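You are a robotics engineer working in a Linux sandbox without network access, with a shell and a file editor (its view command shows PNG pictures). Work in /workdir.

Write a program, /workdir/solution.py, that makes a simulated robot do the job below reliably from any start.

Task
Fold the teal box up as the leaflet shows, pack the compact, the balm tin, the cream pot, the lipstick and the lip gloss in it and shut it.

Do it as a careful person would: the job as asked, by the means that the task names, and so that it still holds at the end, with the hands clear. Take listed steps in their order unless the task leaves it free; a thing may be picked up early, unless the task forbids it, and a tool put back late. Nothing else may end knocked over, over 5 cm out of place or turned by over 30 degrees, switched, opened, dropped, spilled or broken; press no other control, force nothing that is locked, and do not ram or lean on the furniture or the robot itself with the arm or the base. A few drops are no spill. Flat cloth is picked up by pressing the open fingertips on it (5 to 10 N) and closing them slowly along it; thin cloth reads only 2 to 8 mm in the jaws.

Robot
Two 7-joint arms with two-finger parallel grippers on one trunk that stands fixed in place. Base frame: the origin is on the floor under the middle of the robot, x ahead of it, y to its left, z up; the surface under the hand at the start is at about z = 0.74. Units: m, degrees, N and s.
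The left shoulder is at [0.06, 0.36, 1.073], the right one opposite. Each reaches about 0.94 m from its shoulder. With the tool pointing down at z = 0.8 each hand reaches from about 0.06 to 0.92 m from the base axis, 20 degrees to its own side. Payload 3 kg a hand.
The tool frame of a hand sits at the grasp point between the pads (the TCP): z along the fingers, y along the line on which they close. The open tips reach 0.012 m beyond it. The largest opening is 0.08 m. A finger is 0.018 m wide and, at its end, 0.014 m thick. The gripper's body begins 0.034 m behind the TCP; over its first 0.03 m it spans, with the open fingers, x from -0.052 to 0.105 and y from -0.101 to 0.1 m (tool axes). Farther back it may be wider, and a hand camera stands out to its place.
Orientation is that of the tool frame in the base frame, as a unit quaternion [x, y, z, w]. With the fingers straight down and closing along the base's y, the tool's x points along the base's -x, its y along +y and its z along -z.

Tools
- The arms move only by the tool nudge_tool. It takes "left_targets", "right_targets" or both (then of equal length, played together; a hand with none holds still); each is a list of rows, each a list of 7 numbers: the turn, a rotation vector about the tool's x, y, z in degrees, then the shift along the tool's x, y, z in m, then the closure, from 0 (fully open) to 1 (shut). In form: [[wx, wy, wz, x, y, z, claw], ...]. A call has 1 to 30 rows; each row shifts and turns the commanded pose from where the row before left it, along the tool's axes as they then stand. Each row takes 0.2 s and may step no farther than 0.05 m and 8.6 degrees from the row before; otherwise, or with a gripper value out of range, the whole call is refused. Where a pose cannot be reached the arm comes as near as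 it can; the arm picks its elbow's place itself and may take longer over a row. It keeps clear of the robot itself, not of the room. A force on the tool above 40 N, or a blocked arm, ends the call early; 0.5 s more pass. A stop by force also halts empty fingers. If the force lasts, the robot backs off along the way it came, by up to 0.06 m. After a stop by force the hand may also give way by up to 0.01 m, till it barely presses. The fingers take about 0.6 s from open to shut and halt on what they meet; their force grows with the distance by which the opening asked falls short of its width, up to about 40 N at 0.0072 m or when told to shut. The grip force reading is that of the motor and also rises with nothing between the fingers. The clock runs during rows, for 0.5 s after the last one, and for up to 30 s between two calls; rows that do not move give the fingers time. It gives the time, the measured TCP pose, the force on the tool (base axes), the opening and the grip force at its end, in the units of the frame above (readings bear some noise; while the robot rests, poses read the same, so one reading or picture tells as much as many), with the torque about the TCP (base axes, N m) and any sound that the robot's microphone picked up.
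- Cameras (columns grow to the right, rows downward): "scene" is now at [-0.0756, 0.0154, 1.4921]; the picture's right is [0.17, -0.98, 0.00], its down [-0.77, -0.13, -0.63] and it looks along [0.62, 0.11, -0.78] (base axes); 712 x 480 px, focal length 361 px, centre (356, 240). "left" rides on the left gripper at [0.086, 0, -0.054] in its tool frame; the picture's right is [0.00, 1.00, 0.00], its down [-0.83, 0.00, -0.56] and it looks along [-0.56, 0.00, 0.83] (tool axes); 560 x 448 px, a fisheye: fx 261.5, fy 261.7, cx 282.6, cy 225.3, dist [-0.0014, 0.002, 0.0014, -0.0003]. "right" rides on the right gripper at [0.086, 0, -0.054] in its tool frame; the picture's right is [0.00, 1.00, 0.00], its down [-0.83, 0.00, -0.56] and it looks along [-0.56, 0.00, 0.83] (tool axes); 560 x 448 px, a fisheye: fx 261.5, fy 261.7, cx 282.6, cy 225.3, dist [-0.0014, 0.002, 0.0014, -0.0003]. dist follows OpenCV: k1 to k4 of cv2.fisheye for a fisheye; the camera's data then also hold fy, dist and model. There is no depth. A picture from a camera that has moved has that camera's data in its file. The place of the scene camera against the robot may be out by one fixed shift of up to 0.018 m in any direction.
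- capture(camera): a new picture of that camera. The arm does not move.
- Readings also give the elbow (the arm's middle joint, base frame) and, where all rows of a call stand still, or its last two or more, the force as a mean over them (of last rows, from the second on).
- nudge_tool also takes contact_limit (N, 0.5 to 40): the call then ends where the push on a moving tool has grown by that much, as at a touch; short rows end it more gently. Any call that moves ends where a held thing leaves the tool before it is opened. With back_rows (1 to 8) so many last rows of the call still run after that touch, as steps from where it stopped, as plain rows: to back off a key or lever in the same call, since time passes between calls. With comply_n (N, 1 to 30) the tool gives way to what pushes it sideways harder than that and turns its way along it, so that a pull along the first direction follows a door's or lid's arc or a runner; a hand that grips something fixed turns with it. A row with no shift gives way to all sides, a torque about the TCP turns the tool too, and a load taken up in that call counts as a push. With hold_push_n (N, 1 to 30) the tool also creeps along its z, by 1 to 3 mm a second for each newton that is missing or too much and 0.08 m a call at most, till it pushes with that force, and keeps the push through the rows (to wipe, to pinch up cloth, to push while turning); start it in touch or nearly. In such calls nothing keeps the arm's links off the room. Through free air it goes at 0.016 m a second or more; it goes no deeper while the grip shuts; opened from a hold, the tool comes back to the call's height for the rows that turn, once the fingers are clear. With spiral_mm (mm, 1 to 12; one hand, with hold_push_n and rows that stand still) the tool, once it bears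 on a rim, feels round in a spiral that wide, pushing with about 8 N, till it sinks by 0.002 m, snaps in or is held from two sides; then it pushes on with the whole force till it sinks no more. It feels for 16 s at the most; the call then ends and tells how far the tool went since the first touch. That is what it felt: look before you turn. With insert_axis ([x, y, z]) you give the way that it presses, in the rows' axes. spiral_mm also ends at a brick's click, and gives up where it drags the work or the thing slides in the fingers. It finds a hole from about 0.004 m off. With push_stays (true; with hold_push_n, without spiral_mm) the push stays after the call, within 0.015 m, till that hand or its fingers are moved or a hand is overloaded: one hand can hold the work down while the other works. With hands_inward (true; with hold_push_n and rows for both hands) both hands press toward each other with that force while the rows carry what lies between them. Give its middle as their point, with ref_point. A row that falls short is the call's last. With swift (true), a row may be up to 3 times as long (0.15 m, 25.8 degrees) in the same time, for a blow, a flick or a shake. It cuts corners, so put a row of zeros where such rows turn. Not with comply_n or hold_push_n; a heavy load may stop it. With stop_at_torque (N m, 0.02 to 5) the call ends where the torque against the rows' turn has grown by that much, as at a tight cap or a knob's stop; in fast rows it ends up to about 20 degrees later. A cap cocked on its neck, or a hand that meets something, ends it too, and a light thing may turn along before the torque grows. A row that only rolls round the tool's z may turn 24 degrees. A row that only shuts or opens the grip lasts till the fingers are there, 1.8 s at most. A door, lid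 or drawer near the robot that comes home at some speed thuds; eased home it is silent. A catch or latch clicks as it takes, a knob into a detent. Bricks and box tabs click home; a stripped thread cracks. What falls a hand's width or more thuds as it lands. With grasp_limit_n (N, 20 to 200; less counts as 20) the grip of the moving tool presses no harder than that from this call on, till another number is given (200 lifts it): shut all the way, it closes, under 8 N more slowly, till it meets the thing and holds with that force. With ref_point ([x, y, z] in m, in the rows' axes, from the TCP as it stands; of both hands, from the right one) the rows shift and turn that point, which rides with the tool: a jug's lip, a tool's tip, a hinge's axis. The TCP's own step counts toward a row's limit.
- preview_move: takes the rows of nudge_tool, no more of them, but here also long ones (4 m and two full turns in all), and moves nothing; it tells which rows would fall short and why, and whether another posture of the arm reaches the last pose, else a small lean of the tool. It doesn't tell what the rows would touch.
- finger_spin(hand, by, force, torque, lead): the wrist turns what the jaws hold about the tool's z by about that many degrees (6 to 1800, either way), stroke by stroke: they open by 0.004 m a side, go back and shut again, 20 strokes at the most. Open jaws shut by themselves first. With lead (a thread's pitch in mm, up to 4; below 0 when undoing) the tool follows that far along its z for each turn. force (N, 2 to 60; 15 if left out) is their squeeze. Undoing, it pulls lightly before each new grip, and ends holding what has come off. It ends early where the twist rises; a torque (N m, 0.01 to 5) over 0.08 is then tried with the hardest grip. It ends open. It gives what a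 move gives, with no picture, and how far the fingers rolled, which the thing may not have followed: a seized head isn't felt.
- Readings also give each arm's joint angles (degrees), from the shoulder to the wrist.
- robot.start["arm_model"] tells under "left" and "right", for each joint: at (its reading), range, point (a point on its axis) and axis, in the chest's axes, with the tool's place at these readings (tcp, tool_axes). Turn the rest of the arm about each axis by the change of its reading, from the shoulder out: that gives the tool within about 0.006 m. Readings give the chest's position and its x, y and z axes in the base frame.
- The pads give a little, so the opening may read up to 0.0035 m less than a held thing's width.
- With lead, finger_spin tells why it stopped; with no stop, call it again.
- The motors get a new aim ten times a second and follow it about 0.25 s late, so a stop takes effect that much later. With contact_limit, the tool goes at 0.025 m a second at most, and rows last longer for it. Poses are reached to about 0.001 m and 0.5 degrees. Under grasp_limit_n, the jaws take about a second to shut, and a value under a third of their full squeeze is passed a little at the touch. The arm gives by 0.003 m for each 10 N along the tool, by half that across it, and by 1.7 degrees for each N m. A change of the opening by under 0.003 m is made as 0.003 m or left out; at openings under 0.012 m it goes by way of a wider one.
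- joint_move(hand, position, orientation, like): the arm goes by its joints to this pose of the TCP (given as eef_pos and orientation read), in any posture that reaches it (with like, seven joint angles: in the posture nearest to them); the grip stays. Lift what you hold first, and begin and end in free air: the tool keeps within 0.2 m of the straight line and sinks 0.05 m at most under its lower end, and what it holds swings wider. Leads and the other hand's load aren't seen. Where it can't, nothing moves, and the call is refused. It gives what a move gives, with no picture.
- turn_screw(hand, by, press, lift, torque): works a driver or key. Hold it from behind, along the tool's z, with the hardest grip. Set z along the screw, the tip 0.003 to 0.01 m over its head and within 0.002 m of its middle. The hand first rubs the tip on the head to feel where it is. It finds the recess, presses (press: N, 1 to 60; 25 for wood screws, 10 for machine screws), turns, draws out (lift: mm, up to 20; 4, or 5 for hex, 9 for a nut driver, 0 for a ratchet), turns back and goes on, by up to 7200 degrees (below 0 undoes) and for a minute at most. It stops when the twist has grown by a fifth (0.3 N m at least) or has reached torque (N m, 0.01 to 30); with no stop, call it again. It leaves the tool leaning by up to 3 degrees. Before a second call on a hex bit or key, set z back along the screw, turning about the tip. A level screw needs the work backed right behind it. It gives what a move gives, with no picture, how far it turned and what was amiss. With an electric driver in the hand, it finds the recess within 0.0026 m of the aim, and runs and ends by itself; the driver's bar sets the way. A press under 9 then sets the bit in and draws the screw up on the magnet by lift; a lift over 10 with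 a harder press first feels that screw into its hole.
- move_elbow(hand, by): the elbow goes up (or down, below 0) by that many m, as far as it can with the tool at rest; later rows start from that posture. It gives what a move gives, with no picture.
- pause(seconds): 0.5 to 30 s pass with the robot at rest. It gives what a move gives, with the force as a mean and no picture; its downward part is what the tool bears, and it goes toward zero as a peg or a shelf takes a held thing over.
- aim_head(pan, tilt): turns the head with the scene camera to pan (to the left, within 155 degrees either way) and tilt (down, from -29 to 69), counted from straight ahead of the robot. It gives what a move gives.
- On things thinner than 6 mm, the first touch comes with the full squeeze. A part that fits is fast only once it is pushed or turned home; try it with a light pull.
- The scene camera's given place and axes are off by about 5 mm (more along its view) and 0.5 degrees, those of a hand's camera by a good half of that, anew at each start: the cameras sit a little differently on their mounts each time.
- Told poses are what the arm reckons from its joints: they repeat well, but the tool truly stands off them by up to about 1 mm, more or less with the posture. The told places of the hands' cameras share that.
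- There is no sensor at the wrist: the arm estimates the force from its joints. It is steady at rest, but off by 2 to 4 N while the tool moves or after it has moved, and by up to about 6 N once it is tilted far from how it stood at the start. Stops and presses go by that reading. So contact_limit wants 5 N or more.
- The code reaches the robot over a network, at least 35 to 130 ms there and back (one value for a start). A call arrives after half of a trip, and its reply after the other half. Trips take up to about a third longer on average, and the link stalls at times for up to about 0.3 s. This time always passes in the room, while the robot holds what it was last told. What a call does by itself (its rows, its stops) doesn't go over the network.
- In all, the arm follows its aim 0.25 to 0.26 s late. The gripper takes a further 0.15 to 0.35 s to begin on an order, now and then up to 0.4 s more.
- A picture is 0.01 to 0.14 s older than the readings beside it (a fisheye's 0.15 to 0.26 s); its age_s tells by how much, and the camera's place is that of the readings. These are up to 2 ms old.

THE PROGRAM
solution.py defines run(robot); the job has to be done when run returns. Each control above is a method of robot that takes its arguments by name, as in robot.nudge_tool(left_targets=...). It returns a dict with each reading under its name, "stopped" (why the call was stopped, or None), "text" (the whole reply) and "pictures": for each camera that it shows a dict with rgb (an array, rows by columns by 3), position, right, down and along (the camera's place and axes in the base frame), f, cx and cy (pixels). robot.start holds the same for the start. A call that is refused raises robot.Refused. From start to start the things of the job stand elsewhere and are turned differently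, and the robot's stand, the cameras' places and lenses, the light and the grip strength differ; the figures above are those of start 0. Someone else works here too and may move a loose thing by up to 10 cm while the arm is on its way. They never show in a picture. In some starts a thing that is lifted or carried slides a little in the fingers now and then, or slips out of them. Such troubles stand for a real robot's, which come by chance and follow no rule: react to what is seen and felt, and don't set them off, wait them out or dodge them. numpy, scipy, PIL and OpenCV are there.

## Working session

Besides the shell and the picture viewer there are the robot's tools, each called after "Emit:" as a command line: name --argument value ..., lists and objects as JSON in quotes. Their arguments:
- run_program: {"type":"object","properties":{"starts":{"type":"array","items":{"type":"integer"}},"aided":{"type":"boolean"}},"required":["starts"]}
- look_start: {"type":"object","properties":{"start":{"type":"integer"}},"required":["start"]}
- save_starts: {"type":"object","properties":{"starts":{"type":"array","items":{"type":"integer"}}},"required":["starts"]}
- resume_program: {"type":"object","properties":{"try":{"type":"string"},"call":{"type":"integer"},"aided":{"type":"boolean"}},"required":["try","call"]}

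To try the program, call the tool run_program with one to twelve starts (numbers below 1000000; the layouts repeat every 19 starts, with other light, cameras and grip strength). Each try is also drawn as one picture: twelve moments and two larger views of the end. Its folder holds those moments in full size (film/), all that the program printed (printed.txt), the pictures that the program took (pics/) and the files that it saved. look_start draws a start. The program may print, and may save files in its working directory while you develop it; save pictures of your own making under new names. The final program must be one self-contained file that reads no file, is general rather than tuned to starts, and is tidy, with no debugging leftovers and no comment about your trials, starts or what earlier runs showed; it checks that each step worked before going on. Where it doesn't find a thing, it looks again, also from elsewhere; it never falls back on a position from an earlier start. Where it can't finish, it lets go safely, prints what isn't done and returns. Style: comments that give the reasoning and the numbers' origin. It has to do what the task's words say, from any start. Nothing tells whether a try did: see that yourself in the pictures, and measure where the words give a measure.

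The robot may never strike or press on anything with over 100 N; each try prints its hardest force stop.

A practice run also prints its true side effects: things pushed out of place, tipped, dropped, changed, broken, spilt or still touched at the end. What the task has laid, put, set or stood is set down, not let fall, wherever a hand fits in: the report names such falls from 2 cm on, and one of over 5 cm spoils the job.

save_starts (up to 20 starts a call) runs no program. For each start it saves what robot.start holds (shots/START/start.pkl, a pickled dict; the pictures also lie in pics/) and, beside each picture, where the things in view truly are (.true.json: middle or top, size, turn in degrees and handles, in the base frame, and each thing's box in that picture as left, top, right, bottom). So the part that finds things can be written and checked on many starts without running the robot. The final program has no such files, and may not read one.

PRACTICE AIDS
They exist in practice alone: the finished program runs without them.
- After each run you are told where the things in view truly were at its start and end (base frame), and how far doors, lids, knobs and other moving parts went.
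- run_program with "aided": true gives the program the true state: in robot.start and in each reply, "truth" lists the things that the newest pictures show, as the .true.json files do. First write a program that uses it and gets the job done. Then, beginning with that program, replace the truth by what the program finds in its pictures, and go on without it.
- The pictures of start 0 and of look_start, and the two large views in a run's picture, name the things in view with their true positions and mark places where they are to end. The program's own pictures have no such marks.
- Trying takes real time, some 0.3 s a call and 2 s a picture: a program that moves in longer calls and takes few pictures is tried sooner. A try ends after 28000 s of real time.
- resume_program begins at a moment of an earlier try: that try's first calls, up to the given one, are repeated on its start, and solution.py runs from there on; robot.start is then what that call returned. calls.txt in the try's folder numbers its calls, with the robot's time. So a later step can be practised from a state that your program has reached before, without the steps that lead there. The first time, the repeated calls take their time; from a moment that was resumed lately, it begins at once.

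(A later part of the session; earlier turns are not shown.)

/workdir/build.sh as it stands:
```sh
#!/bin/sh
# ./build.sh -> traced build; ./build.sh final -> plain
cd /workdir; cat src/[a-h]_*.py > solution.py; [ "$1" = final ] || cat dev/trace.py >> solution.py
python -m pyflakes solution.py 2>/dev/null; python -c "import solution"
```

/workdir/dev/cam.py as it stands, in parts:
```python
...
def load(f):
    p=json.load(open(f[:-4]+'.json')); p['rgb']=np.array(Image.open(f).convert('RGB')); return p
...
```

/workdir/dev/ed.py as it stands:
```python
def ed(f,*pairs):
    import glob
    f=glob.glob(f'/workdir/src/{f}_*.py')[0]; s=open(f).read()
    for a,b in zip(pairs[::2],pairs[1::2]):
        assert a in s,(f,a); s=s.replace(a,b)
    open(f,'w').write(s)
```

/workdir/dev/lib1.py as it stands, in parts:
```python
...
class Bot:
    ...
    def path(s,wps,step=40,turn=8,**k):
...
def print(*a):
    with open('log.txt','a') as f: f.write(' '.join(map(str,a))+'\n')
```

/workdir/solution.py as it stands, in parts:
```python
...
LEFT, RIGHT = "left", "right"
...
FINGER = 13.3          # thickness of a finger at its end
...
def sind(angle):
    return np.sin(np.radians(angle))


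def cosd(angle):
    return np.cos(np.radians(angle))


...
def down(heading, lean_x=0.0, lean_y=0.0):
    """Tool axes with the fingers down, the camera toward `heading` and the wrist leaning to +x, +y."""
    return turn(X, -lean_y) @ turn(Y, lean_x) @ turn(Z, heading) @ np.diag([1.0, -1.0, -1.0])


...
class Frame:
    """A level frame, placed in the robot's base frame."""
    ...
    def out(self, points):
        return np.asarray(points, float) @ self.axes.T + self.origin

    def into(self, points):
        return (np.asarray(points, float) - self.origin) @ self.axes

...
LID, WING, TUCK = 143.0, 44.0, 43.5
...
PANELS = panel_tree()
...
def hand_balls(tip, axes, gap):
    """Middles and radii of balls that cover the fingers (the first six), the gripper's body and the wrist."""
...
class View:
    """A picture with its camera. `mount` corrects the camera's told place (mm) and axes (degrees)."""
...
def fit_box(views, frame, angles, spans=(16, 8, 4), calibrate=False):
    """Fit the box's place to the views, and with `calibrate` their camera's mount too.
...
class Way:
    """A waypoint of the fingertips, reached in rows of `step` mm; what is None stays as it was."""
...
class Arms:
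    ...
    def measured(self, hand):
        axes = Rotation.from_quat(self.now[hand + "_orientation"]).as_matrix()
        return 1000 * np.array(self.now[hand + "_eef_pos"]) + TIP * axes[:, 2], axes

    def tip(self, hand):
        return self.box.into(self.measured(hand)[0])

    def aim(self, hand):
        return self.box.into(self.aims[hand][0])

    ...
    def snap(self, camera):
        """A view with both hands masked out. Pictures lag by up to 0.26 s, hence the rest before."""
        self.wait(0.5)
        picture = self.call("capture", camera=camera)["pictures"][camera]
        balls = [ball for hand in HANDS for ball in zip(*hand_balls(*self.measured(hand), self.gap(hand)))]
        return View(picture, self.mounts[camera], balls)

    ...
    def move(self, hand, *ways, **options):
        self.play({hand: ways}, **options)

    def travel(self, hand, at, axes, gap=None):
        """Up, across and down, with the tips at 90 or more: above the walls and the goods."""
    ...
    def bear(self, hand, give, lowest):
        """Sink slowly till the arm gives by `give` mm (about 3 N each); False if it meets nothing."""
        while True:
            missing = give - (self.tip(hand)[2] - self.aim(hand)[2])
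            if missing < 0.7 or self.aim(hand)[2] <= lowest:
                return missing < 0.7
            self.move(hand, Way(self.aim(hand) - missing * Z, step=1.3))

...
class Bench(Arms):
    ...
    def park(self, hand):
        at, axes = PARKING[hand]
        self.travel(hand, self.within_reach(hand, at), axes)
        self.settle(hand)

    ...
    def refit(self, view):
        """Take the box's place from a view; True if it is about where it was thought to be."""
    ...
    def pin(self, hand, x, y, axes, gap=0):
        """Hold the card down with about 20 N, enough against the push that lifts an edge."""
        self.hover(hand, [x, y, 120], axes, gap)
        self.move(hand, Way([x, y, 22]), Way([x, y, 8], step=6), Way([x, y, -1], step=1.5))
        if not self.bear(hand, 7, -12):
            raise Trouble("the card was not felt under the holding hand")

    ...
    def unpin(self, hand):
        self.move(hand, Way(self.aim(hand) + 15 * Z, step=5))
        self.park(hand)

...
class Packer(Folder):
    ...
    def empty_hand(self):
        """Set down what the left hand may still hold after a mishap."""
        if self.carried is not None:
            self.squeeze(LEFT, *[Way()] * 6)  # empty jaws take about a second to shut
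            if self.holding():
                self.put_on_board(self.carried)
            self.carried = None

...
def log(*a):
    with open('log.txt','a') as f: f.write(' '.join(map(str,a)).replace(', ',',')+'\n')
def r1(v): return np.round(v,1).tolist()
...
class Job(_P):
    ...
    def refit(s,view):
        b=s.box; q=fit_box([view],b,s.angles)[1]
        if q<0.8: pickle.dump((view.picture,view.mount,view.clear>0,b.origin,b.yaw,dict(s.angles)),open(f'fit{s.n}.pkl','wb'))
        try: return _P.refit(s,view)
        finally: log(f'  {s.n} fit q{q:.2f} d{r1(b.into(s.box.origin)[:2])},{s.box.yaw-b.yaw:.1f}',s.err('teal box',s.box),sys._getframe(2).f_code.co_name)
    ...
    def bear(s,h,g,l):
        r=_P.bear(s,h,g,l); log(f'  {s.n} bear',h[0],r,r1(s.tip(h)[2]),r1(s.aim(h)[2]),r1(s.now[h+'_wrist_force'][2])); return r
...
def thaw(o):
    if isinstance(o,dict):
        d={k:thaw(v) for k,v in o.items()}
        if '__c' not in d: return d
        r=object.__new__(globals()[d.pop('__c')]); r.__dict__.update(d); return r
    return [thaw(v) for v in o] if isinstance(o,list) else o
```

```bash
cd /workdir; for s in 102 103; do grep -h "DONE\|FAIL" runs/057_start$s/log.txt | cut -c1-60 | tr '\n' ';'; echo; awk '/DONE.*fold_wing/{c++} c==2{print} /DONE.*fold_tuck/{exit}' runs/057_start$s/log.txt | cut -c1-110; grep -h " fit " runs/057_start$s/log.txt | tail -22 | awk '{print $1,$3,$4,$5,$6}' | tr '\n' ';'; done; awk '/DONE.*raise_back/{c++} c==1{print} /DONE.*pack/{exit}' runs/057_start103/log.txt | cut -c1-110
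```

```text
DONE 45 73s survey ;DONE 70 128s fold_near_side rbe=-12 rfe=-12 rs=88;DONE 103 195s fold_far_side lbe=-11 lfe=-11 ls=88 rbe=-12 rf;DONE 133 277s fold_ears lbe=84 lfe=-11 ls=88 rbe=85 rfe=-12 ;DONE 155 346s fold_ears lbe=84 lfe=84 ls=89 rbe=85 rfe=84 rs;DONE 210 439s fold_front_wall fw=90 iw=91 lbe=84 lfe=90 ls=9;DONE 243 503s fold_wing fw=90 iw=91 lbe=84 lfe=90 llw=103 ls;DONE 277 575s fold_wing fw=90 iw=91 lbe=84 lfe=90 llw=103 ls;DONE 303 622s fold_tuck fw=90 iw=91 lbe=84 lfe=90 llw=103 ls;DONE 331 680s raise_back_wall fw=90 iw=91 lbe=84 lfe=90 llw=;DONE 355 720s pack compact;DONE 379 761s pack balm tin;DONE 417 822s pack cream pot;DONE 441 862s pack lipstick;DONE 465 906s pack lip gloss;DONE 480 922s check_contents bw=34 fw=90 iw=91 lbe=85 lfe=90;DONE 512 986s shut bw=88 fw=90 iw=91 lbe=90 lfe=90 llw=101 l;DONE 517 998s recover bw=88 fw=90 iw=91 lbe=90 lfe=90 llw=10;
DONE 277 575s fold_wing fw=90 iw=91 lbe=84 lfe=90 llw=103 ls=90 rbe=85 rfe=90 rlw=102 rs=90 wt=88
    ~ 278 l [-30.2,-139.9,120.0] 0.0 [-1,1,2] q 26 33 25 
  280 fit q0.97 d[-0.3,0.1],0.0 err[-0.5,-0.6],0.5 pin
    ~ 281 l [-29.5,-140.1,5.2] 0.0 [-4,2,14] q 28 48 23 
    ~ 282 l [-29.5,-140.2,5.1] 0.0 [-2,3,16] q 28 48 23 
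  282 bear l True 5.1 -1.8 15.5
    ~ 283 r [20.3,-331.3,70.1] 0.0 [0,0,-2] q -12 14 11 
  285 fit q0.93 d[0.1,-0.9],0.0 err[-0.4,-1.5],0.6 fold_tuck
  285 angle tuck 3
    ~ 286 r [20.1,-331.5,32.2] 0.0 [0,0,-1] q -10 21 8 
    ~ 287 r [19.9,-331.4,5.4] 0.0 [2,1,-1] q -8 25 5 
    ~ 288 r [19.8,-330.2,1.4] 0.0 [-1,-1,6] q -8 26 4 
  288 bear r True 1.4 -1.6 6.4
    ~ 289 r [20.1,-325.0,1.5] 0.0 [2,-8,1] q -7 26 4 
    ~ 290 r [19.4,-333.1,41.1] 0.0 [0,0,0] q -10 19 8 lf=35
  292 angle tuck 36
    ~ 293 r [0.1,-283.6,34.5] 0.0 [2,-2,-1] q -41 25 38 lf=81
    ~ 294 r [-0.0,-270.4,33.6] 0.0 [1,-2,0] q -39 25 38 lf=102
    ~ 296 r [-0.0,-293.1,31.3] 0.0 [0,0,0] q -42 25 37 lf=69 rbe=84
    ~ 297 r [49.4,-329.9,190.3] 0.0 [-1,0,-2] q -62 3 61 lf=53
    ~ 298 r [49.9,-329.5,189.9] 0.0 [0,0,-2] q -26 2 25 
    ~ 299 l [-30.7,-138.5,120.4] 0.0 [-1,2,0] q 25 33 27 
  301 fit q0.98 d[0.3,0.2],0.0 err[-0.1,-0.3],0.6 fold_tuck
  301 angle tuck 52
    ~ 302 l [-40.7,250.4,200.0] 0.0 [-1,0,1] q 9 -11 11 
    ~ 303 l [-40.5,250.2,200.0] 0.0 [-1,0,1] q 9 -11 11 
DONE 303 622s fold_tuck fw=90 iw=91 lbe=84 lfe=90 llw=103 ls=90 lf=53 rbe=84 rfe=90 rlw=102 rs=90 wt=88
334 q1.00 d[-0.3,-1.1],0.2 err[0.3,0.1],0.4 pack;348 q0.96 d[0.8,0.0],-0.1 err[1.2,0.2],0.3 traced;355 q0.99 d[-0.7,1.2],0.1 err[0.4,1.4],0.3 pack;358 q0.99 d[-0.0,-1.3],0.1 err[0.4,0.1],0.4 pack;372 q0.79 d[-0.6,1.1],-0.1 err[-0.2,1.2],0.3 traced;379 q0.98 d[3.4,1.2],0.5 err[0.2,1.4],-0.2 pack;382 q0.99 d[0.3,-1.0],0.1 err[0.5,0.4],-0.1 pack;410 q0.98 d[-0.7,-0.2],0.0 err[-0.2,0.2],-0.1 traced;417 q0.98 d[1.2,1.6],-0.1 err[1.0,1.9],-0.2 pack;420 q1.00 d[-0.5,-1.2],0.2 err[0.5,0.7],-0.1 pack;434 q0.99 d[0.5,1.0],-0.0 err[1.0,1.7],-0.1 traced;441 q0.97 d[-0.2,0.1],-0.1 err[0.8,1.8],-0.2 pack;444 q0.99 d[-0.2,-1.3],0.1 err[0.5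,0.5],-0.1 pack;458 q0.97 d[0.3,1.2],-0.1 err[0.8,1.7],-0.2 traced;465 q0.99 d[-0.1,-0.2],0.0 err[0.8,1.4],-0.2 pack;468 q0.99 d[-0.1,0.1],0.0 err[0.7,1.5],-0.2 check_contents;471 q0.98 d[-0.6,-0.1],-0.1 err[0.1,1.5],-0.2 check_contents;474 q0.98 d[0.7,0.4],0.0 err[0.8,1.9],-0.2 check_contents;477 q0.99 d[-0.1,-0.2],-0.1 err[0.7,1.6],-0.3 check_contents;480 q1.00 d[0.1,-0.2],0.2 err[0.7,1.5],-0.1 check_contents;483 q0.99 d[-0.3,-1.1],-0.0 err[0.5,0.4],-0.1 shut;487 q1.00 d[0.0,0.1],-0.1 err[0.5,0.5],-0.2 pin_front_wall;DONE 45 73s survey ;DONE 70 128s fold_near_side rbe=-11 rfe=-11 rs=88;DONE 103 197s fold_far_side lbe=-13 lfe=-13 ls=89 rbe=-11 rf;DONE 133 277s fold_ears lbe=84 lfe=-13 ls=89 rbe=85 rfe=-11 ;DONE 155 345s fold_ears bw=-1 lbe=84 lfe=84 ls=89 rbe=85 rfe;DONE 203 426s fold_front_wall fw=90 iw=91 lbe=84 lfe=90 ls=9;DONE 228 478s fold_wing fw=90 iw=91 lbe=84 lfe=90 llw=102 ls;DONE 261 543s fold_wing fw=90 iw=91 lbe=84 lfe=90 llw=102 ls;DONE 286 587s fold_tuck fw=90 iw=91 lbe=84 lfe=90 llw=102 ls;DONE 314 641s raise_back_wall fw=90 iw=91 lbe=84 lfe=90 llw=;FAIL 328 Halted('stopped in row 5 (left hand): the held thin;DONE 363 718s pack compact;DONE 387 758s pack balm tin;DONE 425 820s pack cream pot;DONE 449 861s pack lipstick;DONE 473 906s pack lip gloss;DONE 488 922s check_contents bw=35 fw=90 iw=91 lbe=86 lfe=90;DONE 520 987s shut bw=88 fw=90 iw=91 lbe=90 lfe=90 llw=101 l;DONE 525 996s recover bw=88 fw=90 iw=91 lbe=90 lfe=90 llw=10;
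DONE 261 543s fold_wing fw=90 iw=91 lbe=84 lfe=90 llw=102 ls=90 rbe=85 rfe=90 rlw=102 rs=90 wt=88
    ~ 262 l [-30.2,-139.8,119.4] 0.0 [0,3,-1] q 34 46 25 
  264 fit q0.97 d[-0.0,-0.2],-0.0 err[0.7,0.6],0.3 pin
    ~ 265 l [-29.7,-140.3,5.3] 0.0 [-3,6,12] q 36 60 22 
  265 bear l True 5.3 -1.0 12.2
    ~ 266 r [20.3,-331.3,70.4] 0.0 [3,1,-1] q -8 17 -4 
  268 fit q0.94 d[1.2,-1.3],-0.1 err[1.9,-0.7],0.2 fold_tuck
  268 angle tuck 3
    ~ 269 r [20.5,-332.4,32.5] 0.0 [4,0,0] q -8 23 -4 
    ~ 270 r [19.5,-331.5,5.3] 0.0 [4,-1,2] q -7 27 -5 
    ~ 271 r [20.1,-330.1,1.2] 0.0 [2,-1,5] q -7 28 -5 
  271 bear r True 1.2 -1.5 4.9
    ~ 272 r [19.9,-324.8,1.3] 0.0 [3,-8,0] q -6 28 -5 
    ~ 273 r [19.8,-333.2,41.4] 0.0 [2,2,-1] q -8 21 -4 lf=34
  275 angle tuck 36
    ~ 276 r [-0.2,-283.6,34.7] 0.0 [4,0,-1] q -40 23 28 lf=81
    ~ 277 r [-0.4,-270.3,33.2] 0.0 [3,-1,1] q -39 23 28 lf=103
    ~ 279 r [-0.3,-292.8,31.2] 0.0 [2,1,1] q -41 24 27 lf=69
    ~ 280 r [49.7,-329.5,190.5] 0.0 [1,2,-1] q -47 7 36 lf=53
    ~ 281 r [49.6,-329.9,189.8] 0.0 [3,1,0] q -20 6 8 
    ~ 282 l [-31.4,-138.0,119.5] 0.0 [-1,2,2] q 33 46 25 
  284 fit q0.99 d[-1.5,0.9],0.5 err[0.4,0.2],-0.2 fold_tuck
  284 angle tuck 54
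    ~ 285 l [-40.0,250.3,199.6] 0.0 [-1,0,-2] q 21 -2 10 
    ~ 286 l [-40.1,250.0,199.5] 0.0 [-1,0,-2] q 21 -2 10 
DONE 286 587s fold_tuck fw=90 iw=91 lbe=84 lfe=90 llw=102 ls=90 lf=53 rbe=85 rfe=90 rlw=102 rs=90 wt=88
339 q1.00 d[0.1,0.0],-0.0 err[0.0,1.4],0.4 pack;356 q0.99 d[1.0,-0.2],-0.1 err[1.0,1.2],0.3 traced;363 q0.99 d[-0.7,1.4],0.1 err[0.4,2.5],0.4 pack;366 q1.00 d[-0.1,-1.0],-0.0 err[0.3,1.5],0.4 pack;380 q0.81 d[-0.3,1.2],-0.1 err[-0.1,2.7],0.3 traced;387 q0.97 d[3.2,1.1],0.6 err[0.2,1.8],-0.1 pack;390 q0.99 d[0.0,-1.2],0.1 err[0.2,0.6],-0.0 pack;418 q0.99 d[-0.3,-0.0],-0.2 err[-0.0,0.5],-0.2 traced;425 q0.98 d[0.6,1.3],0.1 err[0.6,1.9],-0.1 pack;428 q1.00 d[-0.4,-1.2],0.1 err[0.2,0.6],-0.0 pack;442 q1.00 d[0.9,1.2],0.2 err[1.1,1.9],0.1 traced;449 q0.99 d[0.0,-0.1],-0.3 err[1.1,1.8],-0.1 pack;452 q1.00 d[-0.8,-1.0],0.1 err[0.3,0.8],0.0 pack;466 q0.99 d[0.6,0.9],-0.2 err[0.8,1.7],-0.1 traced;473 q0.98 d[-0.1,-0.0],0.1 err[0.7,1.7],-0.0 pack;476 q0.99 d[-0.1,-0.2],0.0 err[0.6,1.6],0.0 check_contents;479 q0.98 d[-0.3,-0.0],-0.2 err[0.3,1.5],-0.2 check_contents;482 q0.98 d[0.2,0.4],0.1 err[0.6,1.9],-0.0 check_contents;485 q0.99 d[0.4,0.0],-0.1 err[1.0,1.9],-0.1 check_contents;488 q0.98 d[-0.2,0.0],0.1 err[0.7,1.9],-0.0 check_contents;491 q0.99 d[-0.5,-1.1],0.1 err[0.2,0.8],0.1 shut;495 q1.00 d[0.2,0.2],-0.0 err[0.4,1.0],0.0 pin_front_wall;DONE 314 641s raise_back_wall fw=90 iw=91 lbe=84 lfe=90 llw=101 ls=89 lf=53 rbe=85 rfe=90 rlw=102 rs=89 wt=88
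    ~ 315 l [-20.2,59.9,140.2] 79.8 [1,3,-2] q 24 18 20 
  317 fit q1.00 d[0.3,-0.8],0.0 err[-0.1,1.3],0.4 pack
    ~ 318 l [-20.2,60.6,140.1] 79.8 [1,2,-2] q 34 18 10 
    ~ 319 l [11.2,416.2,105.2] 79.8 [1,3,0] q 17 5 -12 bw=35 lbe=86 rbe=86
  321 spot compact True 1.91 [-34.5,388.9,0.0] err[1.6,0.9],0.0
    ~ 322 l [-35.1,389.1,68.1] 79.8 [1,0,1] q 20 7 -9 
  324 spot compact True 1.92 [-36.3,387.9,0.0] err[-0.1,-0.1],1.0
    ~ 325 l [-35.0,389.3,68.0] 73.8 [1,1,2] q 20 6 -9 
    ~ 326 l [-34.3,388.4,7.9] 73.8 [0,0,1] q 18 19 -6 
    ~ 327 l [-34.2,388.5,7.4] 53.4 [0,2,0] q 18 19 -6 
   ! 328 stopped in row 5 (left hand): the held thing left the tool [-34.7,389.4,41.5] [49.5,-329.3,189.9]
    ~ 328 l [-34.7,389.4,41.5] 48.6 [0,2,0] q 22 12 -10 
FAIL 328 Halted('stopped in row 5 (left hand): the held thing left the tool; the commanded pose is now the mea
    ~ 329 l [-34.6,389.4,41.3] 12.6 [0,2,0] q 22 12 -10 
    ~ 330 l [-38.2,366.7,39.9] 0.0 [0,3,-2] q 25 12 -10 
    ~ 331 l [-38.2,366.5,40.1] 0.0 [0,3,-1] q 24 12 -10 
    ~ 332 l [-38.2,405.5,94.8] 0.0 [0,2,1] q 23 0 -16 
    ~ 333 l [-40.0,248.9,200.4] 0.0 [-1,1,2] q 35 -9 -7 
    ~ 334 l [-40.4,250.1,200.4] 0.0 [0,2,2] q 23 -9 5 
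    ~ 335 r [50.3,-330.4,190.0] 35.8 [3,1,0] q 15 0 -23 
    ~ 336 r [50.3,-330.3,190.0] 35.8 [3,0,0] q 15 0 -23 
    ~ 337 l [-20.5,60.1,140.1] 79.6 [2,3,-1] q 31 18 13 
  339 fit q1.00 d[0.1,0.0],-0.0 err[0.0,1.4],0.4 pack
    ~ 340 l [-20.1,60.1,140.1] 79.6 [-1,2,0] q 37 17 7 
    ~ 341 l [-10.7,319.1,104.6] 79.6 [2,3,-2] q 20 5 -2 
  343 spot compact True 1.35 [-36.3,389.5,0.0] err[-0.0,-0.4],-0.6
    ~ 344 l [-8.8,342.1,104.8] 79.6 [0,2,-1] q 19 4 -4 
  346 spot compact True 1.53 [-36.0,389.7,0.0] err[0.3,-0.2],1.4
    ~ 347 l [-36.4,390.0,67.5] 79.6 [1,2,-1] q 16 6 -6 
  349 spot compact True 1.85 [-36.4,390.4,0.0] err[-0.1,0.5],0.4
    ~ 350 l [-36.3,390.0,67.6] 75.6 [1,2,-1] q 16 6 -6 
    ~ 351 l [-35.8,389.8,7.8] 75.6 [-2,5,1] q 13 19 -2 
    ~ 352 l [-35.9,389.9,7.8] 53.4 [-2,5,1] q 13 19 -2 
    ~ 353 l [-35.9,389.5,41.7] 53.4 [3,2,0] q 14 12 -4 
    ~ 354 l [35.9,30.4,81.7] 53.4 [0,2,0] q 39 32 4 
  356 fit q0.99 d[1.0,-0.2],-0.1 err[1.0,1.2],0.3 traced
    ~ 357 l [36.1,30.2,81.8] 53.4 [1,2,0] q 39 32 4 
   ! 358 stopped in row 28 (left hand): force changed by as much as was asked [36.6,29.6,9.6] [49.7,-329.9,190
    ~ 358 l [36.6,29.6,9.6] 53.4 [1,3,3] q 39 41 3 
    ~ 359 l [35.7,30.0,9.7] 61.4 [1,2,1] q 39 41 3 
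    ~ 360 l [35.6,30.4,100.4] 61.4 [2,1,1] q 38 30 5 
    ~ 361 l [35.5,-25.1,105.2] 80.0 [0,2,0] q 40 36 6 
  363 fit q0.99 d[-0.7,1.4],0.1 err[0.4,2.5],0.4 pack
  363 spot compact True 1.78 [37.9,29.5,0.0] err[2.0,0.3],1.3
DONE 363 718s pack compact
```

```bash
cd /workdir && cat > dev/t_tuck.py <<'E'
import sys,json,pickle,glob,os; sys.path.insert(0,'/workdir')
from solution import *
from PIL import Image
S=thaw(pickle.load(open('runs/057_start103/state8.pkl','rb')))
box,ang=S['box'],S['angles']; print(box.origin,box.yaw,S['board'].place.origin)
for f in sorted(glob.glob('runs/056_start103/pics/*.json')):
    n=int(os.path.basename(f)[:3]); cam=f.split('_')[-1][:-5]
    if not 300<=n<=420: continue
    p=json.load(open(f)); p['rgb']=np.array(Image.open(f[:-4]+'png').convert('RGB'))
    R=np.array([p['right'],p['down'],p['along']]).T; C=np.array([[0,1,0],[-.83,0,-.56],[-.56,0,.83]]).T
    A=R@C.T; tip=1000*np.array(p['position'])-A@[86,0,-54]+12*A[:,2]
    v=View(p,S['mounts'][cam],list(zip(*hand_balls(tip,A,0))))
    fr,q=fit_box([v],box,ang); print(n,cam,np.round(fr.origin[:2],1),round(fr.yaw,1),round(q,2),'tip',np.round(fr.into(tip),1),'edge',np.round(fr.out([20,-312.5,0])[:2],1)); box=fr
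E
python dev/t_tuck.py; awk 'NR>=268 && NR<=370' runs/056_start103/calls.txt | awk '{printf "%s:%.1f%s ", $1, $2-p, substr($4,1,1); p=$2}'
```

```text
[ 520.65730581 -135.25916145  748.90002401] 0.30095321826083665 [ 480.14451712 -103.95869914  748.90002401]
305 left [ 520.7 -135.3] 0.6 0.98 tip [ -31.7 -137.3  119.1] edge [ 543.9 -447.5]
310 left [ 520.8 -135.3] 0.6 0.97 tip [ -29.6 -139.   119.2] edge [ 544.1 -447.6]
314 right [ 521.4 -136.6] 0.6 0.89 tip [  19.4 -329.8   71.4] edge [ 544.7 -448.9]
322 right [ 521.7 -136.4] 0.7 0.98 tip [  19.  -333.8   41.9] edge [ 545.8 -448.6]
329 right [ 521.4 -136.6] 0.9 0.98 tip [  19.1 -334.1   41.9] edge [ 546.5 -448.7]
336 right [ 520.7 -136.1] 1.2 1.0 tip [  19.4 -334.9   42.1] edge [ 547.5 -448.1]
344 right [ 520.9 -136. ] 1.3 1.0 tip [  20.1 -334.4   42. ] edge [ 548.  -447.9]
352 left [ 519.6 -134.7] 1.4 0.96 tip [ -29.  -142.1  119.2] edge [ 547.1 -446.6]
357 right [ 520.7 -135.8] 1.3 0.91 tip [  19.5 -330.2   71.7] edge [ 547.8 -447.8]
365 right [ 521. -136.] 1.4 1.0 tip [  19.9 -334.7   41.9] edge [ 548.4 -447.9]
372 right [ 521.1 -136. ] 1.4 1.0 tip [  20.7 -336.1   42.3] edge [ 548.8 -447.9]
380 right [ 521.  -135.8] 1.5 1.0 tip [  20.7 -335.8   42. ] edge [ 549.4 -447.7]
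387 right [ 520.5 -135.7] 1.7 1.0 tip [  20.9 -337.1   41.9] edge [ 550.  -447.4]
395 left [ 519.5 -134.2] 1.8 0.97 tip [ -29.2 -144.3  119.3] edge [ 549.2 -445.9]
399 right [ 520.3 -134.9] 1.7 0.89 tip [  20.  -330.3   71.4] edge [ 549.6 -446.7]
407 right [ 520.5 -134.2] 1.8 0.57 tip [  20.8 -336.6   42. ] edge [ 550.1 -445.9]
416 left [ 519.5 -134.1] 2.0 0.66 tip [ -30.2 -139.   118.8] edge [ 550.4 -445.7]
268:563.8n 269:1.1p 270:0.0c 271:3.1n 272:2.9n 273:1.1p 274:0.0c 275:1.1n 276:2.0n 277:1.7n 278:2.0n 279:4.6n 280:1.0p 281:0.1c 282:1.0n 283:2.0n 284:1.8n 285:1.9n 286:4.6n 287:1.1p 288:0.0c 289:1.0n 290:2.0n 291:1.7n 292:2.2n 293:4.6n 294:1.0p 295:0.1c 296:1.0n 297:2.0n 298:1.8n 299:2.1n 300:4.6n 301:1.1p 302:0.0c 303:2.9n 304:2.3n 305:0.9j 306:3.0n 307:0.7j 308:3.0n 309:1.0p 310:0.1c 311:3.3n 312:0.7n 313:3.0n 314:1.0p 315:0.1c 316:0.9n 317:2.0n 318:1.8n 319:1.9n 320:4.6n 321:1.1p 322:0.0c 323:1.0n 324:2.0n 325:1.7n 326:2.0n 327:4.6n 328:1.0p 329:0.1c 330:1.0n 331:1.9n 332:1.8n 333:2.1n 334:4.6n 335:1.1p 336:0.0c 337:1.0n 338:1.9n 339:1.8n 340:2.2n 341:4.5n 342:1.1p 343:0.1c 344:2.7n 345:2.4n 346:0.9j 347:3.0n 348:0.7j 349:3.0n 350:1.0p 351:0.1c 352:3.2n 353:3.0n 354:1.0p 355:0.1c 356:0.9n 357:2.0n 358:1.7n 359:2.0n 360:4.6n 361:1.0p 362:0.1c 363:6.7n 364:1.6n 365:1.0p 366:2.0n 367:1.8n 368:1.5j 369:1.7n 370:1.1p 
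```

```bash
cd /workdir && python - <<'E'
exec(open('dev/ed.py').read())
ed('h','''*[Way()] * 6)  # empty jaws take about a second to shut''','''*[Way()] * 12)  # at this gentle grip, empty jaws take 2 s to shut''')
E
cat > dev/x_tuck.py <<'E'

_P3=Job
class Job(_P3):
    def fold_tuck(s):
        hand=RIGHT; _,hinge,outward,_=PANELS['tuck']; length=TUCK
        for piny,x in ((-140,20),(-140,-30),(-175,20)):
            s.pin(LEFT,-30,piny,down(90,0,24)); along=x*X
            axes=down(180,*(-6*outward[:2]))
            finger=lambda out,z: hinge+along+(out+FINGER)*outward+z*Z
            s.travel(hand,finger(length+6,70),axes,0)
            for bite in (2.3,3,3.7,3.7,4.4,5.1,5.8,3.7):
                on=lambda a: Way(finger(length*cosd(a)-bite-min(a/20,1),length*sind(a)+floor))
                try:
                    s.refit(s.snap(hand))
                    s.move(hand,Way(finger(length+6,32),axes),Way(finger(length+6,5),step=4))
                    s.move(hand,Way(finger(length+4,-1.5),step=1.3))
                    floor=s.tip(hand)[2]-0.5 if s.bear(hand,2.3,-4) else -0.5
                    s.move(hand,Way(finger(length+4,floor)),Way(on(0).at,step=1.4))
                    def st(): return f"{r1(s.tip(hand)[1:])}{np.round(s.now['right_wrist_force'][1:]).astype(int).tolist()} "+' '.join(a for a in s.ang().split() if a.split('=')[0] in('lf','l','bw'))
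                    o=[st()]
                    s.move(hand,*map(on,(2,4,7,10,14,18))); o.append(st())
                    s.move(hand,Way(finger(length+8,20),step=8),Way(finger(length+8,42)))
                    log('EXP',piny,x,bite,r1(floor),' | '.join(o))
                except Halted as h:
                    log('EXP',piny,x,bite,'halt'); s.move(hand,Way(s.aim(hand)+30*Z),Way(finger(length+8,42)))
                    s.bear(LEFT,7,-12)
            s.park(hand); s.unpin(LEFT)
        raise SystemExit
E
./build.sh; cat dev/x_tuck.py >> solution.py; sed -i 's/raise SystemExit/raise KeyError/' solution.py
```

```text
(no output)
```

Emit:
resume_program --try "057_start103" --call 261 --aided true

```text
start 103: the program crashed; ended at 858 s after 212 calls; force stops 0; side effects: none; picture: runs/058_start103/film.png
truly, at the start (base frame, m): teal box middle [0.488, -0.094, 0.749], turned 180.0 degrees; compact middle [0.451, 0.294, 0.757], turned -150.0 degrees; teal box inside top [0.488, -0.095, 0.75], turned 180.0 degrees; balm tin middle [0.592, 0.193, 0.757], turned 131.0 degrees; cream pot middle [0.704, 0.191, 0.752], turned -139.0 degrees; lipstick middle [0.478, 0.139, 0.758], turned 148.0 degrees; lip gloss middle [0.34, 0.106, 0.757], turned -112.0 degrees; kit board middle [0.48, -0.105, 0.744], turned -90.0 degrees; teal box back wall middle [0.488, -0.195, 0.749], turned to -0.0 degrees (shut 90.0, open 0.0); teal box left side middle [0.615, -0.094, 0.749], turned to 0.0 degrees (shut 90.0, open 0.0); teal box front wall middle [0.488, 0.007, 0.749], turned to -0.0 degrees (shut 90.0, open 0.0); teal box left back ear middle [0.615, -0.194, 0.749], turned to 0.0 degrees (shut 90.0, open 0.0); teal box wall top middle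 [0.488, 0.035, 0.749], turned to -0.0 degrees (shut 90.0, open 0.0); teal box left front ear middle [0.615, 0.008, 0.749], turned to -0.0 degrees (shut 90.0, open 0.0); teal box right side middle [0.361, -0.094, 0.749], turned to 0.0 degrees (shut 90.0, open 0.0); teal box inner wall middle [0.488, 0.063, 0.749], turned to -0.0 degrees (shut 90.0, open 0.0)
truly, at the end (base frame, m): teal box middle [0.518, -0.135, 0.749], turned -177.0 degrees; compact middle [0.452, 0.293, 0.757], turned -150.0 degrees; teal box inside top [0.518, -0.136, 0.75], turned -177.0 degrees; balm tin middle [0.593, 0.192, 0.757], turned 131.0 degrees; lipstick middle [0.479, 0.138, 0.758], turned 148.0 degrees; lip gloss middle [0.342, 0.105, 0.757], turned -112.0 degrees; teal box lid flap middle [0.532, -0.424, 0.756], turned to 18.6 degrees (shut 90.0, open 0.0); teal box left lid wing middle [0.621, -0.331, 0.769], turned to 101.8 degrees (shut 90.0, open 0.0); teal box wall top middle [0.514, -0.062, 0.801], turned to 87.9 degrees (shut 90.0, open 0.0); teal box lid middle [0.527, -0.332, 0.749], turned to 0.0 degrees (shut 90.0, open 0.0); teal box front wall middle [0.514, -0.06, 0.775], turned to 89.5 degrees (shut 90.0, open 0.0); teal box right lid wing middle [0.434, -0.34, 0.769], turned to 101.8 degrees (shut 90.0, open 0.0); teal box inner wall middle [0.514, -0.065, 0.776], turned to 91.2 degrees (shut 90.0, open 0.0); teal box back wall middle [0.522, -0.235, 0.749], turned to -0.0 degrees (shut 90.0, open 0.0); teal box left back ear middle [0.595, -0.206, 0.775], turned to 84.3 degrees (shut 90.0, open 0.0); kit board middle [0.482, -0.106, 0.744], turned -90.0 degrees
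truly, parts that move: teal box back wall turns from 90 (shut) to 0 (open) degrees: -0 at the start, -0.9 to 0.1 on the way, -0 at the end; teal box left side turns from 90 (shut) to 0 (open) degrees: 0 at the start, 0 to 148.9 on the way, 89.7 at the end; teal box front wall turns from 90 (shut) to 0 (open) degrees: -0 at the start, -0 to 90.5 on the way, 89.5 at the end; teal box left back ear turns from 90 (shut) to 0 (open) degrees: 0 at the start, -27.6 to 142.2 on the way, 84.3 at the end; teal box wall top turns from 90 (shut) to 0 (open) degrees: -0 at the start, -0.1 to 101.9 on the way, 87.9 at the end; teal box left front ear turns from 90 (shut) to 0 (open) degrees: -0 at the start, -27.7 to 142.1 on the way, 89.6 at the end; teal box right side turns from 90 (shut) to 0 (open) degrees: 0 at the start, 0 to 148.1 on the way, 89.8 at the end; teal box inner wall turns from 90 (shut) to 0 (open) degrees: -0 at the start, -0 to 104.2 on the way, 91.2 at the end
Not done: folding the tuck, raising the back wall, packing the compact, packing the balm tin, packing the cream pot, packing the lipstick, packing the lip gloss, shutting the lid.
Traceback (most recent call last):
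  File "solution.py", line 1523, in run
    job.work(undone)
    ~~~~~~~~^^^^^^^^
  File "solution.py", line 1509, in work
    if not self.attempt(*step):
           ~~~~~~~~~~~~^^^^^^^
  File "solution.py", line 1603, in attempt
    ok=_P2.attempt(s,step,*a,**k)
  File "solution.py", line 1577, in attempt
    ok=_P.attempt(s,traced,*a,**k); log('DONE' if ok else 'GAVEUP',s.n,f"{s.now['clock']:.0f}s",step.__name__,s.ang() if step.__name__!='pack' else a[0].name)
  File "solution.py", line 1487, in attempt
    step(*arguments)
    ~~~~^^^^^^^^^^^^
  File "solution.py", line 1574, in traced
    try: step(*a)
         ~~~~^^^^
  File "solution.py", line 1643, in fold_tuck
    raise KeyError
KeyError
```

```bash
cd /workdir && grep -h "EXP\|bear l" runs/058*/log.txt
```

```text
  266 bear l True 5.1 -1.7 12.6
EXP -140 20 2.3 0.5 [-325.5,1.2][-6,3]  | [-323.4,13.9][-6,-1] l=2 lf=10
EXP -140 20 3 0.6 [-325.3,1.2][-6,2]  | [-322.9,13.6][-8,0] l=2 lf=11
EXP -140 20 3.7 0.6 [-325.1,1.4][-6,3]  | [-322.5,14.5][-7,0] l=2 lf=11
EXP -140 20 3.7 0.7 [-324.9,1.2][-7,0]  | [-322.4,14.3][-10,0] l=2 lf=12
EXP -140 20 4.4 0.6 [-324.9,1.0][-8,3]  | [-321.9,14.7][-10,0] l=1 lf=14
EXP -140 20 5.1 0.7 [-324.4,1.2][-9,1]  | [-321.5,15.2][-8,0] lf=19
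EXP -140 20 5.8 0.6 [-325.4,1.1][-15,2] lf=4 | [-320.2,14.8][-9,3] lf=23
EXP -140 20 3.7 0.6 [-326.6,1.2][-12,2] lf=7 | [-321.7,14.6][-7,0] lf=25
  336 bear l True 5.1 -1.8 13.3
EXP -140 -30 2.3 0.6 [-327.2,1.1][-11,2] lf=8 | [-322.4,14.1][-7,0] lf=25
EXP -140 -30 3 0.4 [-327.2,1.2][-12,2] lf=8 | [-321.8,14.4][-7,1] lf=26
EXP -140 -30 3.7 0.5 [-327.0,1.1][-12,4] lf=9 | [-321.6,14.1][-6,3] lf=27
EXP -140 -30 3.7 0.7 [-327.1,1.2][-11,2] lf=10 | [-321.5,14.5][-7,1] lf=28
EXP -140 -30 4.4 0.4 [-326.9,1.2][-13,2] lf=11 | [-321.2,14.4][-8,2] lf=30
EXP -140 -30 5.1 0.5 [-325.6,1.0][-13,3] lf=12 | [-320.6,15.2][-9,3] lf=32
EXP -140 -30 5.8 0.7 [-325.3,1.5][-15,2] lf=14 | [-320.2,15.9][-10,3] lf=34
EXP -140 -30 3.7 0.5 [-326.5,1.1][-10,2] lf=14 | [-321.4,14.5][-8,2] lf=33
  406 bear l True 5.0 -1.9 13.4
EXP -175 20 2.3 0.7 [-327.7,2.2][-10,2] lf=16 | [-322.9,14.6][-6,1] lf=34
EXP -175 20 3 0.6 [-326.7,1.2][-9,0] lf=15 | [-322.1,14.6][-4,0] lf=34
EXP -175 20 3.7 0.6 [-326.4,1.3][-9,2] lf=16 | [-321.2,14.8][-6,1] lf=35
EXP -175 20 3.7 0.6 [-326.5,1.5][-11,2] lf=17 | [-321.3,14.8][-7,2] lf=36
EXP -175 20 4.4 0.8 [-326.2,2.3][-12,5] lf=18 | [-320.6,15.6][-7,3] lf=37
EXP -175 20 5.1 0.6 [-326.4,2.1][-11,2] lf=19 | [-320.3,15.4][-6,2] lf=38
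EXP -175 20 5.8 0.6 [-325.8,2.6][-13,4] lf=20 | [-319.8,15.6][-7,3] lf=39
EXP -175 20 3.7 0.6 [-327.0,2.0][-11,2] lf=20 | [-321.5,14.5][-6,-1] lf=39
```

```bash
cd /workdir; cat > dev/x_tuck2.py <<'E'

def run(robot):
    s=object.__new__(Job); s.__dict__.update(thaw(pickle.load(open('/workdir/runs/057_start103/state8.pkl','rb')))); s.robot=robot; s.now.update(robot.start)
    s.box=Frame([521.4,-136.6,748.9],0.6); s.gaps={LEFT:0,RIGHT:0}
    hand=RIGHT; _,hinge,outward,_=PANELS['tuck']; length=TUCK; along=20*X
    axes=down(180,*(-6*outward[:2]))
    finger=lambda out,z: hinge+along+(out+FINGER)*outward+z*Z
    on=lambda a: Way(finger(length*cosd(a)-bite-min(a/20,1),length*sind(a)+floor))
    def st(): return f"{r1(s.tip(hand)[1:])}{np.round(s.now['right_wrist_force'][1:]).astype(int).tolist()} L{r1(s.tip(LEFT)[1:])} "+' '.join(a for a in s.ang().split() if a.split('=')[0] in('lf','l','bw'))
    bite,floor=3.7,0.7
    s.aims={LEFT:s.measured(LEFT),RIGHT:(s.box.out(on(0).at),s.box.axes@axes)}
    log('EXP',st())
    for g in ((2,4),(7,10),(14,18),(22,26,30),(36,43),(50,57,64,70)):
        s.move(hand,*map(on,g)); log('EXP',g,st())
E
./build.sh; cat dev/x_tuck2.py >> solution.py
```

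```text
(no output)
```

Emit:
resume_program --try "056_start103" --call 278 --aided true

```text
start 103: the program ran to its end; ended at 585 s after 6 calls; force stops 0; side effects: flat box lid is still touched; picture: runs/059_start103/film.png
truly, at the start (base frame, m): teal box middle [0.488, -0.094, 0.749], turned 180.0 degrees; compact middle [0.451, 0.294, 0.757], turned -150.0 degrees; teal box inside top [0.488, -0.095, 0.75], turned 180.0 degrees; balm tin middle [0.592, 0.193, 0.757], turned 131.0 degrees; cream pot middle [0.704, 0.191, 0.752], turned -139.0 degrees; lipstick middle [0.478, 0.139, 0.758], turned 148.0 degrees; lip gloss middle [0.34, 0.106, 0.757], turned -112.0 degrees; kit board middle [0.48, -0.105, 0.744], turned -90.0 degrees; teal box back wall middle [0.488, -0.195, 0.749], turned to -0.0 degrees (shut 90.0, open 0.0); teal box left side middle [0.615, -0.094, 0.749], turned to 0.0 degrees (shut 90.0, open 0.0); teal box front wall middle [0.488, 0.007, 0.749], turned to -0.0 degrees (shut 90.0, open 0.0); teal box left back ear middle [0.615, -0.194, 0.749], turned to 0.0 degrees (shut 90.0, open 0.0); teal box wall top middle [0.488, 0.035, 0.749], turned to -0.0 degrees (shut 90.0, open 0.0); teal box left front ear middle [0.615, 0.008, 0.749], turned to -0.0 degrees (shut 90.0, open 0.0); teal box right side middle [0.361, -0.094, 0.749], turned to 0.0 degrees (shut 90.0, open 0.0); teal box inner wall middle [0.488, 0.063, 0.749], turned to -0.0 degrees (shut 90.0, open 0.0)
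truly, at the end (base frame, m): teal box middle [0.52, -0.136, 0.749], turned -179.0 degrees; compact middle [0.452, 0.294, 0.757], turned -150.0 degrees; teal box inside top [0.52, -0.137, 0.75], turned -179.0 degrees; balm tin middle [0.593, 0.193, 0.757], turned 131.0 degrees; cream pot middle [0.704, 0.191, 0.752], turned -139.0 degrees; lipstick middle [0.479, 0.139, 0.758], turned 148.0 degrees; lip gloss middle [0.341, 0.106, 0.757], turned -112.0 degrees; teal box back wall middle [0.522, -0.236, 0.749], turned to -0.0 degrees (shut 90.0, open 0.0); teal box lid flap middle [0.525, -0.426, 0.749], turned to 0.0 degrees (shut 90.0, open 0.0); teal box lid middle [0.523, -0.333, 0.749], turned to 0.0 degrees (shut 90.0, open 0.0); teal box right lid wing middle [0.43, -0.338, 0.769], turned to 101.9 degrees (shut 90.0, open 0.0); teal box left back ear middle [0.595, -0.209, 0.775], turned to 84.5 degrees (shut 90.0, open 0.0); teal box left lid wing middle [0.616, -0.335, 0.769], turned to 102.5 degrees (shut 90.0, open 0.0); teal box right side middle [0.419, -0.137, 0.775], turned to 90.0 degrees (shut 90.0, open 0.0); kit board middle [0.481, -0.105, 0.744], turned -90.0 degrees; teal box left side middle [0.621, -0.134, 0.775], turned to 90.1 degrees (shut 90.0, open 0.0)
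truly, parts that move: teal box back wall turns from 90 (shut) to 0 (open) degrees: -0 at the start, -1.1 to 0.1 on the way, -0 at the end; teal box left side turns from 90 (shut) to 0 (open) degrees: 0 at the start, 0 to 149 on the way, 90.1 at the end; teal box front wall turns from 90 (shut) to 0 (open) degrees: -0 at the start, -0 to 90.5 on the way, 89.5 at the end; teal box left back ear turns from 90 (shut) to 0 (open) degrees: 0 at the start, -27.7 to 142.8 on the way, 84.5 at the end; teal box wall top turns from 90 (shut) to 0 (open) degrees: -0 at the start, -0.1 to 102.3 on the way, 88 at the end; teal box left front ear turns from 90 (shut) to 0 (open) degrees: -0 at the start, -27.7 to 141.9 on the way, 89.6 at the end; teal box right side turns from 90 (shut) to 0 (open) degrees: 0 at the start, 0 to 148 on the way, 90 at the end; teal box inner wall turns from 90 (shut) to 0 (open) degrees: -0 at the start, -0 to 96.4 on the way, 91.2 at the end
```

```bash
cd /workdir && grep -h "EXP\|bear l" runs/059*/log.txt
```

```text
EXP [-325.1,1.2][-7,3] L[-139.2,5.0] 
EXP (2,4) [-325.1,3.9][-10,0] L[-138.9,5.0] lf=4
EXP (7,10) [-324.7,8.1][-10,0] L[-138.8,5.0] lf=9
EXP (14,18) [-322.3,14.2][-8,0] L[-138.2,5.2] l=1 lf=12
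EXP (22,26,30) [-315.0,22.6][2,-1] L[-138.3,5.2] 
EXP (36,43) [-309.8,30.3][1,0] L[-138.3,5.2] 
EXP (50,57,64,70) [-292.6,41.4][0,0] L[-138.4,5.2] 
```

```bash
cd /workdir; python - <<'E'
s=open('dev/x_tuck2.py').read()
i=s.index("    log('EXP',st())")
s=s[:i]+'''    s.move(hand,Way(finger(length+6,2),step=2),Way(finger(length+6,70)))
    s.move(LEFT,Way(s.aim(LEFT)+15*Z,step=5))
    s.pin(LEFT,-35,-168,down(90,0,24))
    for bite,gs in ((2.3,[(2,4,7,10,14,17)]),(3.0,[(2,4,7,10,14,17)]),(3.7,((2,4,7,10),(14,18),(22,26,30),(36,43),(50,57,64,70)))):
        s.refit(s.snap(hand))
        s.move(hand,Way(finger(length+6,32),axes),Way(finger(length+6,5),step=4))
        s.move(hand,Way(finger(length+4,-1.5),step=1.3))
        floor=s.tip(hand)[2]-0.5 if s.bear(hand,2.3,-4) else -0.5
        s.move(hand,Way(finger(length+4,floor)),Way(on(0).at,step=1.4)); log('EXP bite',bite,st())
        for g in gs:
            s.move(hand,*map(on,g)); log('EXP',g[-1],st())
        if len(gs)>1: s.snap('scene'); s.snap(RIGHT)
        s.move(hand,Way(finger(length+8,s.aim(hand)[2]+5),step=8),Way(finger(length+8,42)))
'''
open('dev/x_tuck3.py','w').write(s)
E
./build.sh; cat dev/x_tuck3.py >> solution.py
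```

```text
(no output)
```

Emit:
resume_program --try "056_start103" --call 278 --aided true

```text
start 103: the program ran to its end; ended at 626 s after 36 calls; force stops 0; side effects: flat box lid is still touched; picture: runs/060_start103/film.png
truly, at the start (base frame, m): teal box middle [0.488, -0.094, 0.749], turned 180.0 degrees; compact middle [0.451, 0.294, 0.757], turned -150.0 degrees; teal box inside top [0.488, -0.095, 0.75], turned 180.0 degrees; balm tin middle [0.592, 0.193, 0.757], turned 131.0 degrees; cream pot middle [0.704, 0.191, 0.752], turned -139.0 degrees; lipstick middle [0.478, 0.139, 0.758], turned 148.0 degrees; lip gloss middle [0.34, 0.106, 0.757], turned -112.0 degrees; kit board middle [0.48, -0.105, 0.744], turned -90.0 degrees; teal box back wall middle [0.488, -0.195, 0.749], turned to -0.0 degrees (shut 90.0, open 0.0); teal box left side middle [0.615, -0.094, 0.749], turned to 0.0 degrees (shut 90.0, open 0.0); teal box front wall middle [0.488, 0.007, 0.749], turned to -0.0 degrees (shut 90.0, open 0.0); teal box left back ear middle [0.615, -0.194, 0.749], turned to 0.0 degrees (shut 90.0, open 0.0); teal box wall top middle [0.488, 0.035, 0.749], turned to -0.0 degrees (shut 90.0, open 0.0); teal box left front ear middle [0.615, 0.008, 0.749], turned to -0.0 degrees (shut 90.0, open 0.0); teal box right side middle [0.361, -0.094, 0.749], turned to 0.0 degrees (shut 90.0, open 0.0); teal box inner wall middle [0.488, 0.063, 0.749], turned to -0.0 degrees (shut 90.0, open 0.0)
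truly, at the end (base frame, m): teal box middle [0.522, -0.138, 0.749], turned -179.0 degrees; compact middle [0.452, 0.294, 0.757], turned -150.0 degrees; teal box inside top [0.522, -0.139, 0.75], turned -179.0 degrees; lipstick middle [0.479, 0.139, 0.758], turned 148.0 degrees; lip gloss middle [0.341, 0.106, 0.757], turned -112.0 degrees; teal box lid middle [0.525, -0.335, 0.749], turned to 0.0 degrees (shut 90.0, open 0.0); teal box lid flap middle [0.526, -0.423, 0.763], turned to 39.4 degrees (shut 90.0, open 0.0); teal box right lid wing middle [0.431, -0.34, 0.769], turned to 101.9 degrees (shut 90.0, open 0.0); teal box back wall middle [0.523, -0.238, 0.749], turned to -0.0 degrees (shut 90.0, open 0.0); teal box right back ear middle [0.449, -0.213, 0.775], turned to 84.6 degrees (shut 90.0, open 0.0); teal box left lid wing middle [0.618, -0.337, 0.769], turned to 102.4 degrees (shut 90.0, open 0.0); teal box left back ear middle [0.596, -0.211, 0.775], turned to 84.5 degrees (shut 90.0, open 0.0); teal box right side middle [0.421, -0.139, 0.775], turned to 90.0 degrees (shut 90.0, open 0.0); kit board middle [0.481, -0.106, 0.744], turned -90.0 degrees; teal box left side middle [0.623, -0.136, 0.775], turned to 90.1 degrees (shut 90.0, open 0.0); teal box front wall middle [0.521, -0.063, 0.775], turned to 89.5 degrees (shut 90.0, open 0.0)
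truly, parts that move: teal box back wall turns from 90 (shut) to 0 (open) degrees: -0 at the start, -0 to -0 on the way, -0 at the end; teal box left side turns from 90 (shut) to 0 (open) degrees: 0 at the start, 0 to 90.1 on the way, 90.1 at the end; teal box front wall turns from 90 (shut) to 0 (open) degrees: -0 at the start, -0 to 89.5 on the way, 89.5 at the end; teal box left back ear turns from 90 (shut) to 0 (open) degrees: 0 at the start, 0 to 84.5 on the way, 84.5 at the end; teal box wall top turns from 90 (shut) to 0 (open) degrees: -0 at the start, -0 to 88 on the way, 88 at the end; teal box left front ear turns from 90 (shut) to 0 (open) degrees: -0 at the start, -0 to -0 on the way, -0 at the end; teal box right side turns from 90 (shut) to 0 (open) degrees: 0 at the start, 0 to 90 on the way, 90 at the end; teal box inner wall turns from 90 (shut) to 0 (open) degrees: -0 at the start, -0 to -0 on the way, -0 at the end
```

```bash
cd /workdir && grep -h "EXP\|bear l\|!" runs/060*/log.txt; ls runs/060*/pics | tail -4
```

```text
  268 bear l True 4.8 -2.2 23.7
EXP bite 2.3 [-325.7,1.2][-5,1] L[-166.8,5.0] 
EXP 17 [-323.1,13.6][-6,-1] L[-166.8,5.0] lf=17
EXP bite 3.0 [-325.2,1.3][-6,2] L[-166.5,5.0] lf=1
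EXP 17 [-323.1,12.8][-7,0] L[-166.5,4.7] lf=16
EXP bite 3.7 [-325.8,1.1][-9,1] L[-166.5,4.7] lf=2
EXP 10 [-324.8,7.8][-10,0] L[-166.4,4.7] lf=10
EXP 18 [-322.3,14.3][-7,0] L[-166.4,4.7] lf=19
EXP 30 [-318.2,22.9][-8,3] L[-166.3,4.7] lf=31
EXP 43 [-312.0,31.3][-8,4] L[-166.3,4.7] lf=45
EXP 70 [-293.0,42.5][-2,2] L[-166.3,4.7] lf=75
354_scene.json
354_scene.png
356_right.json
356_right.png
```

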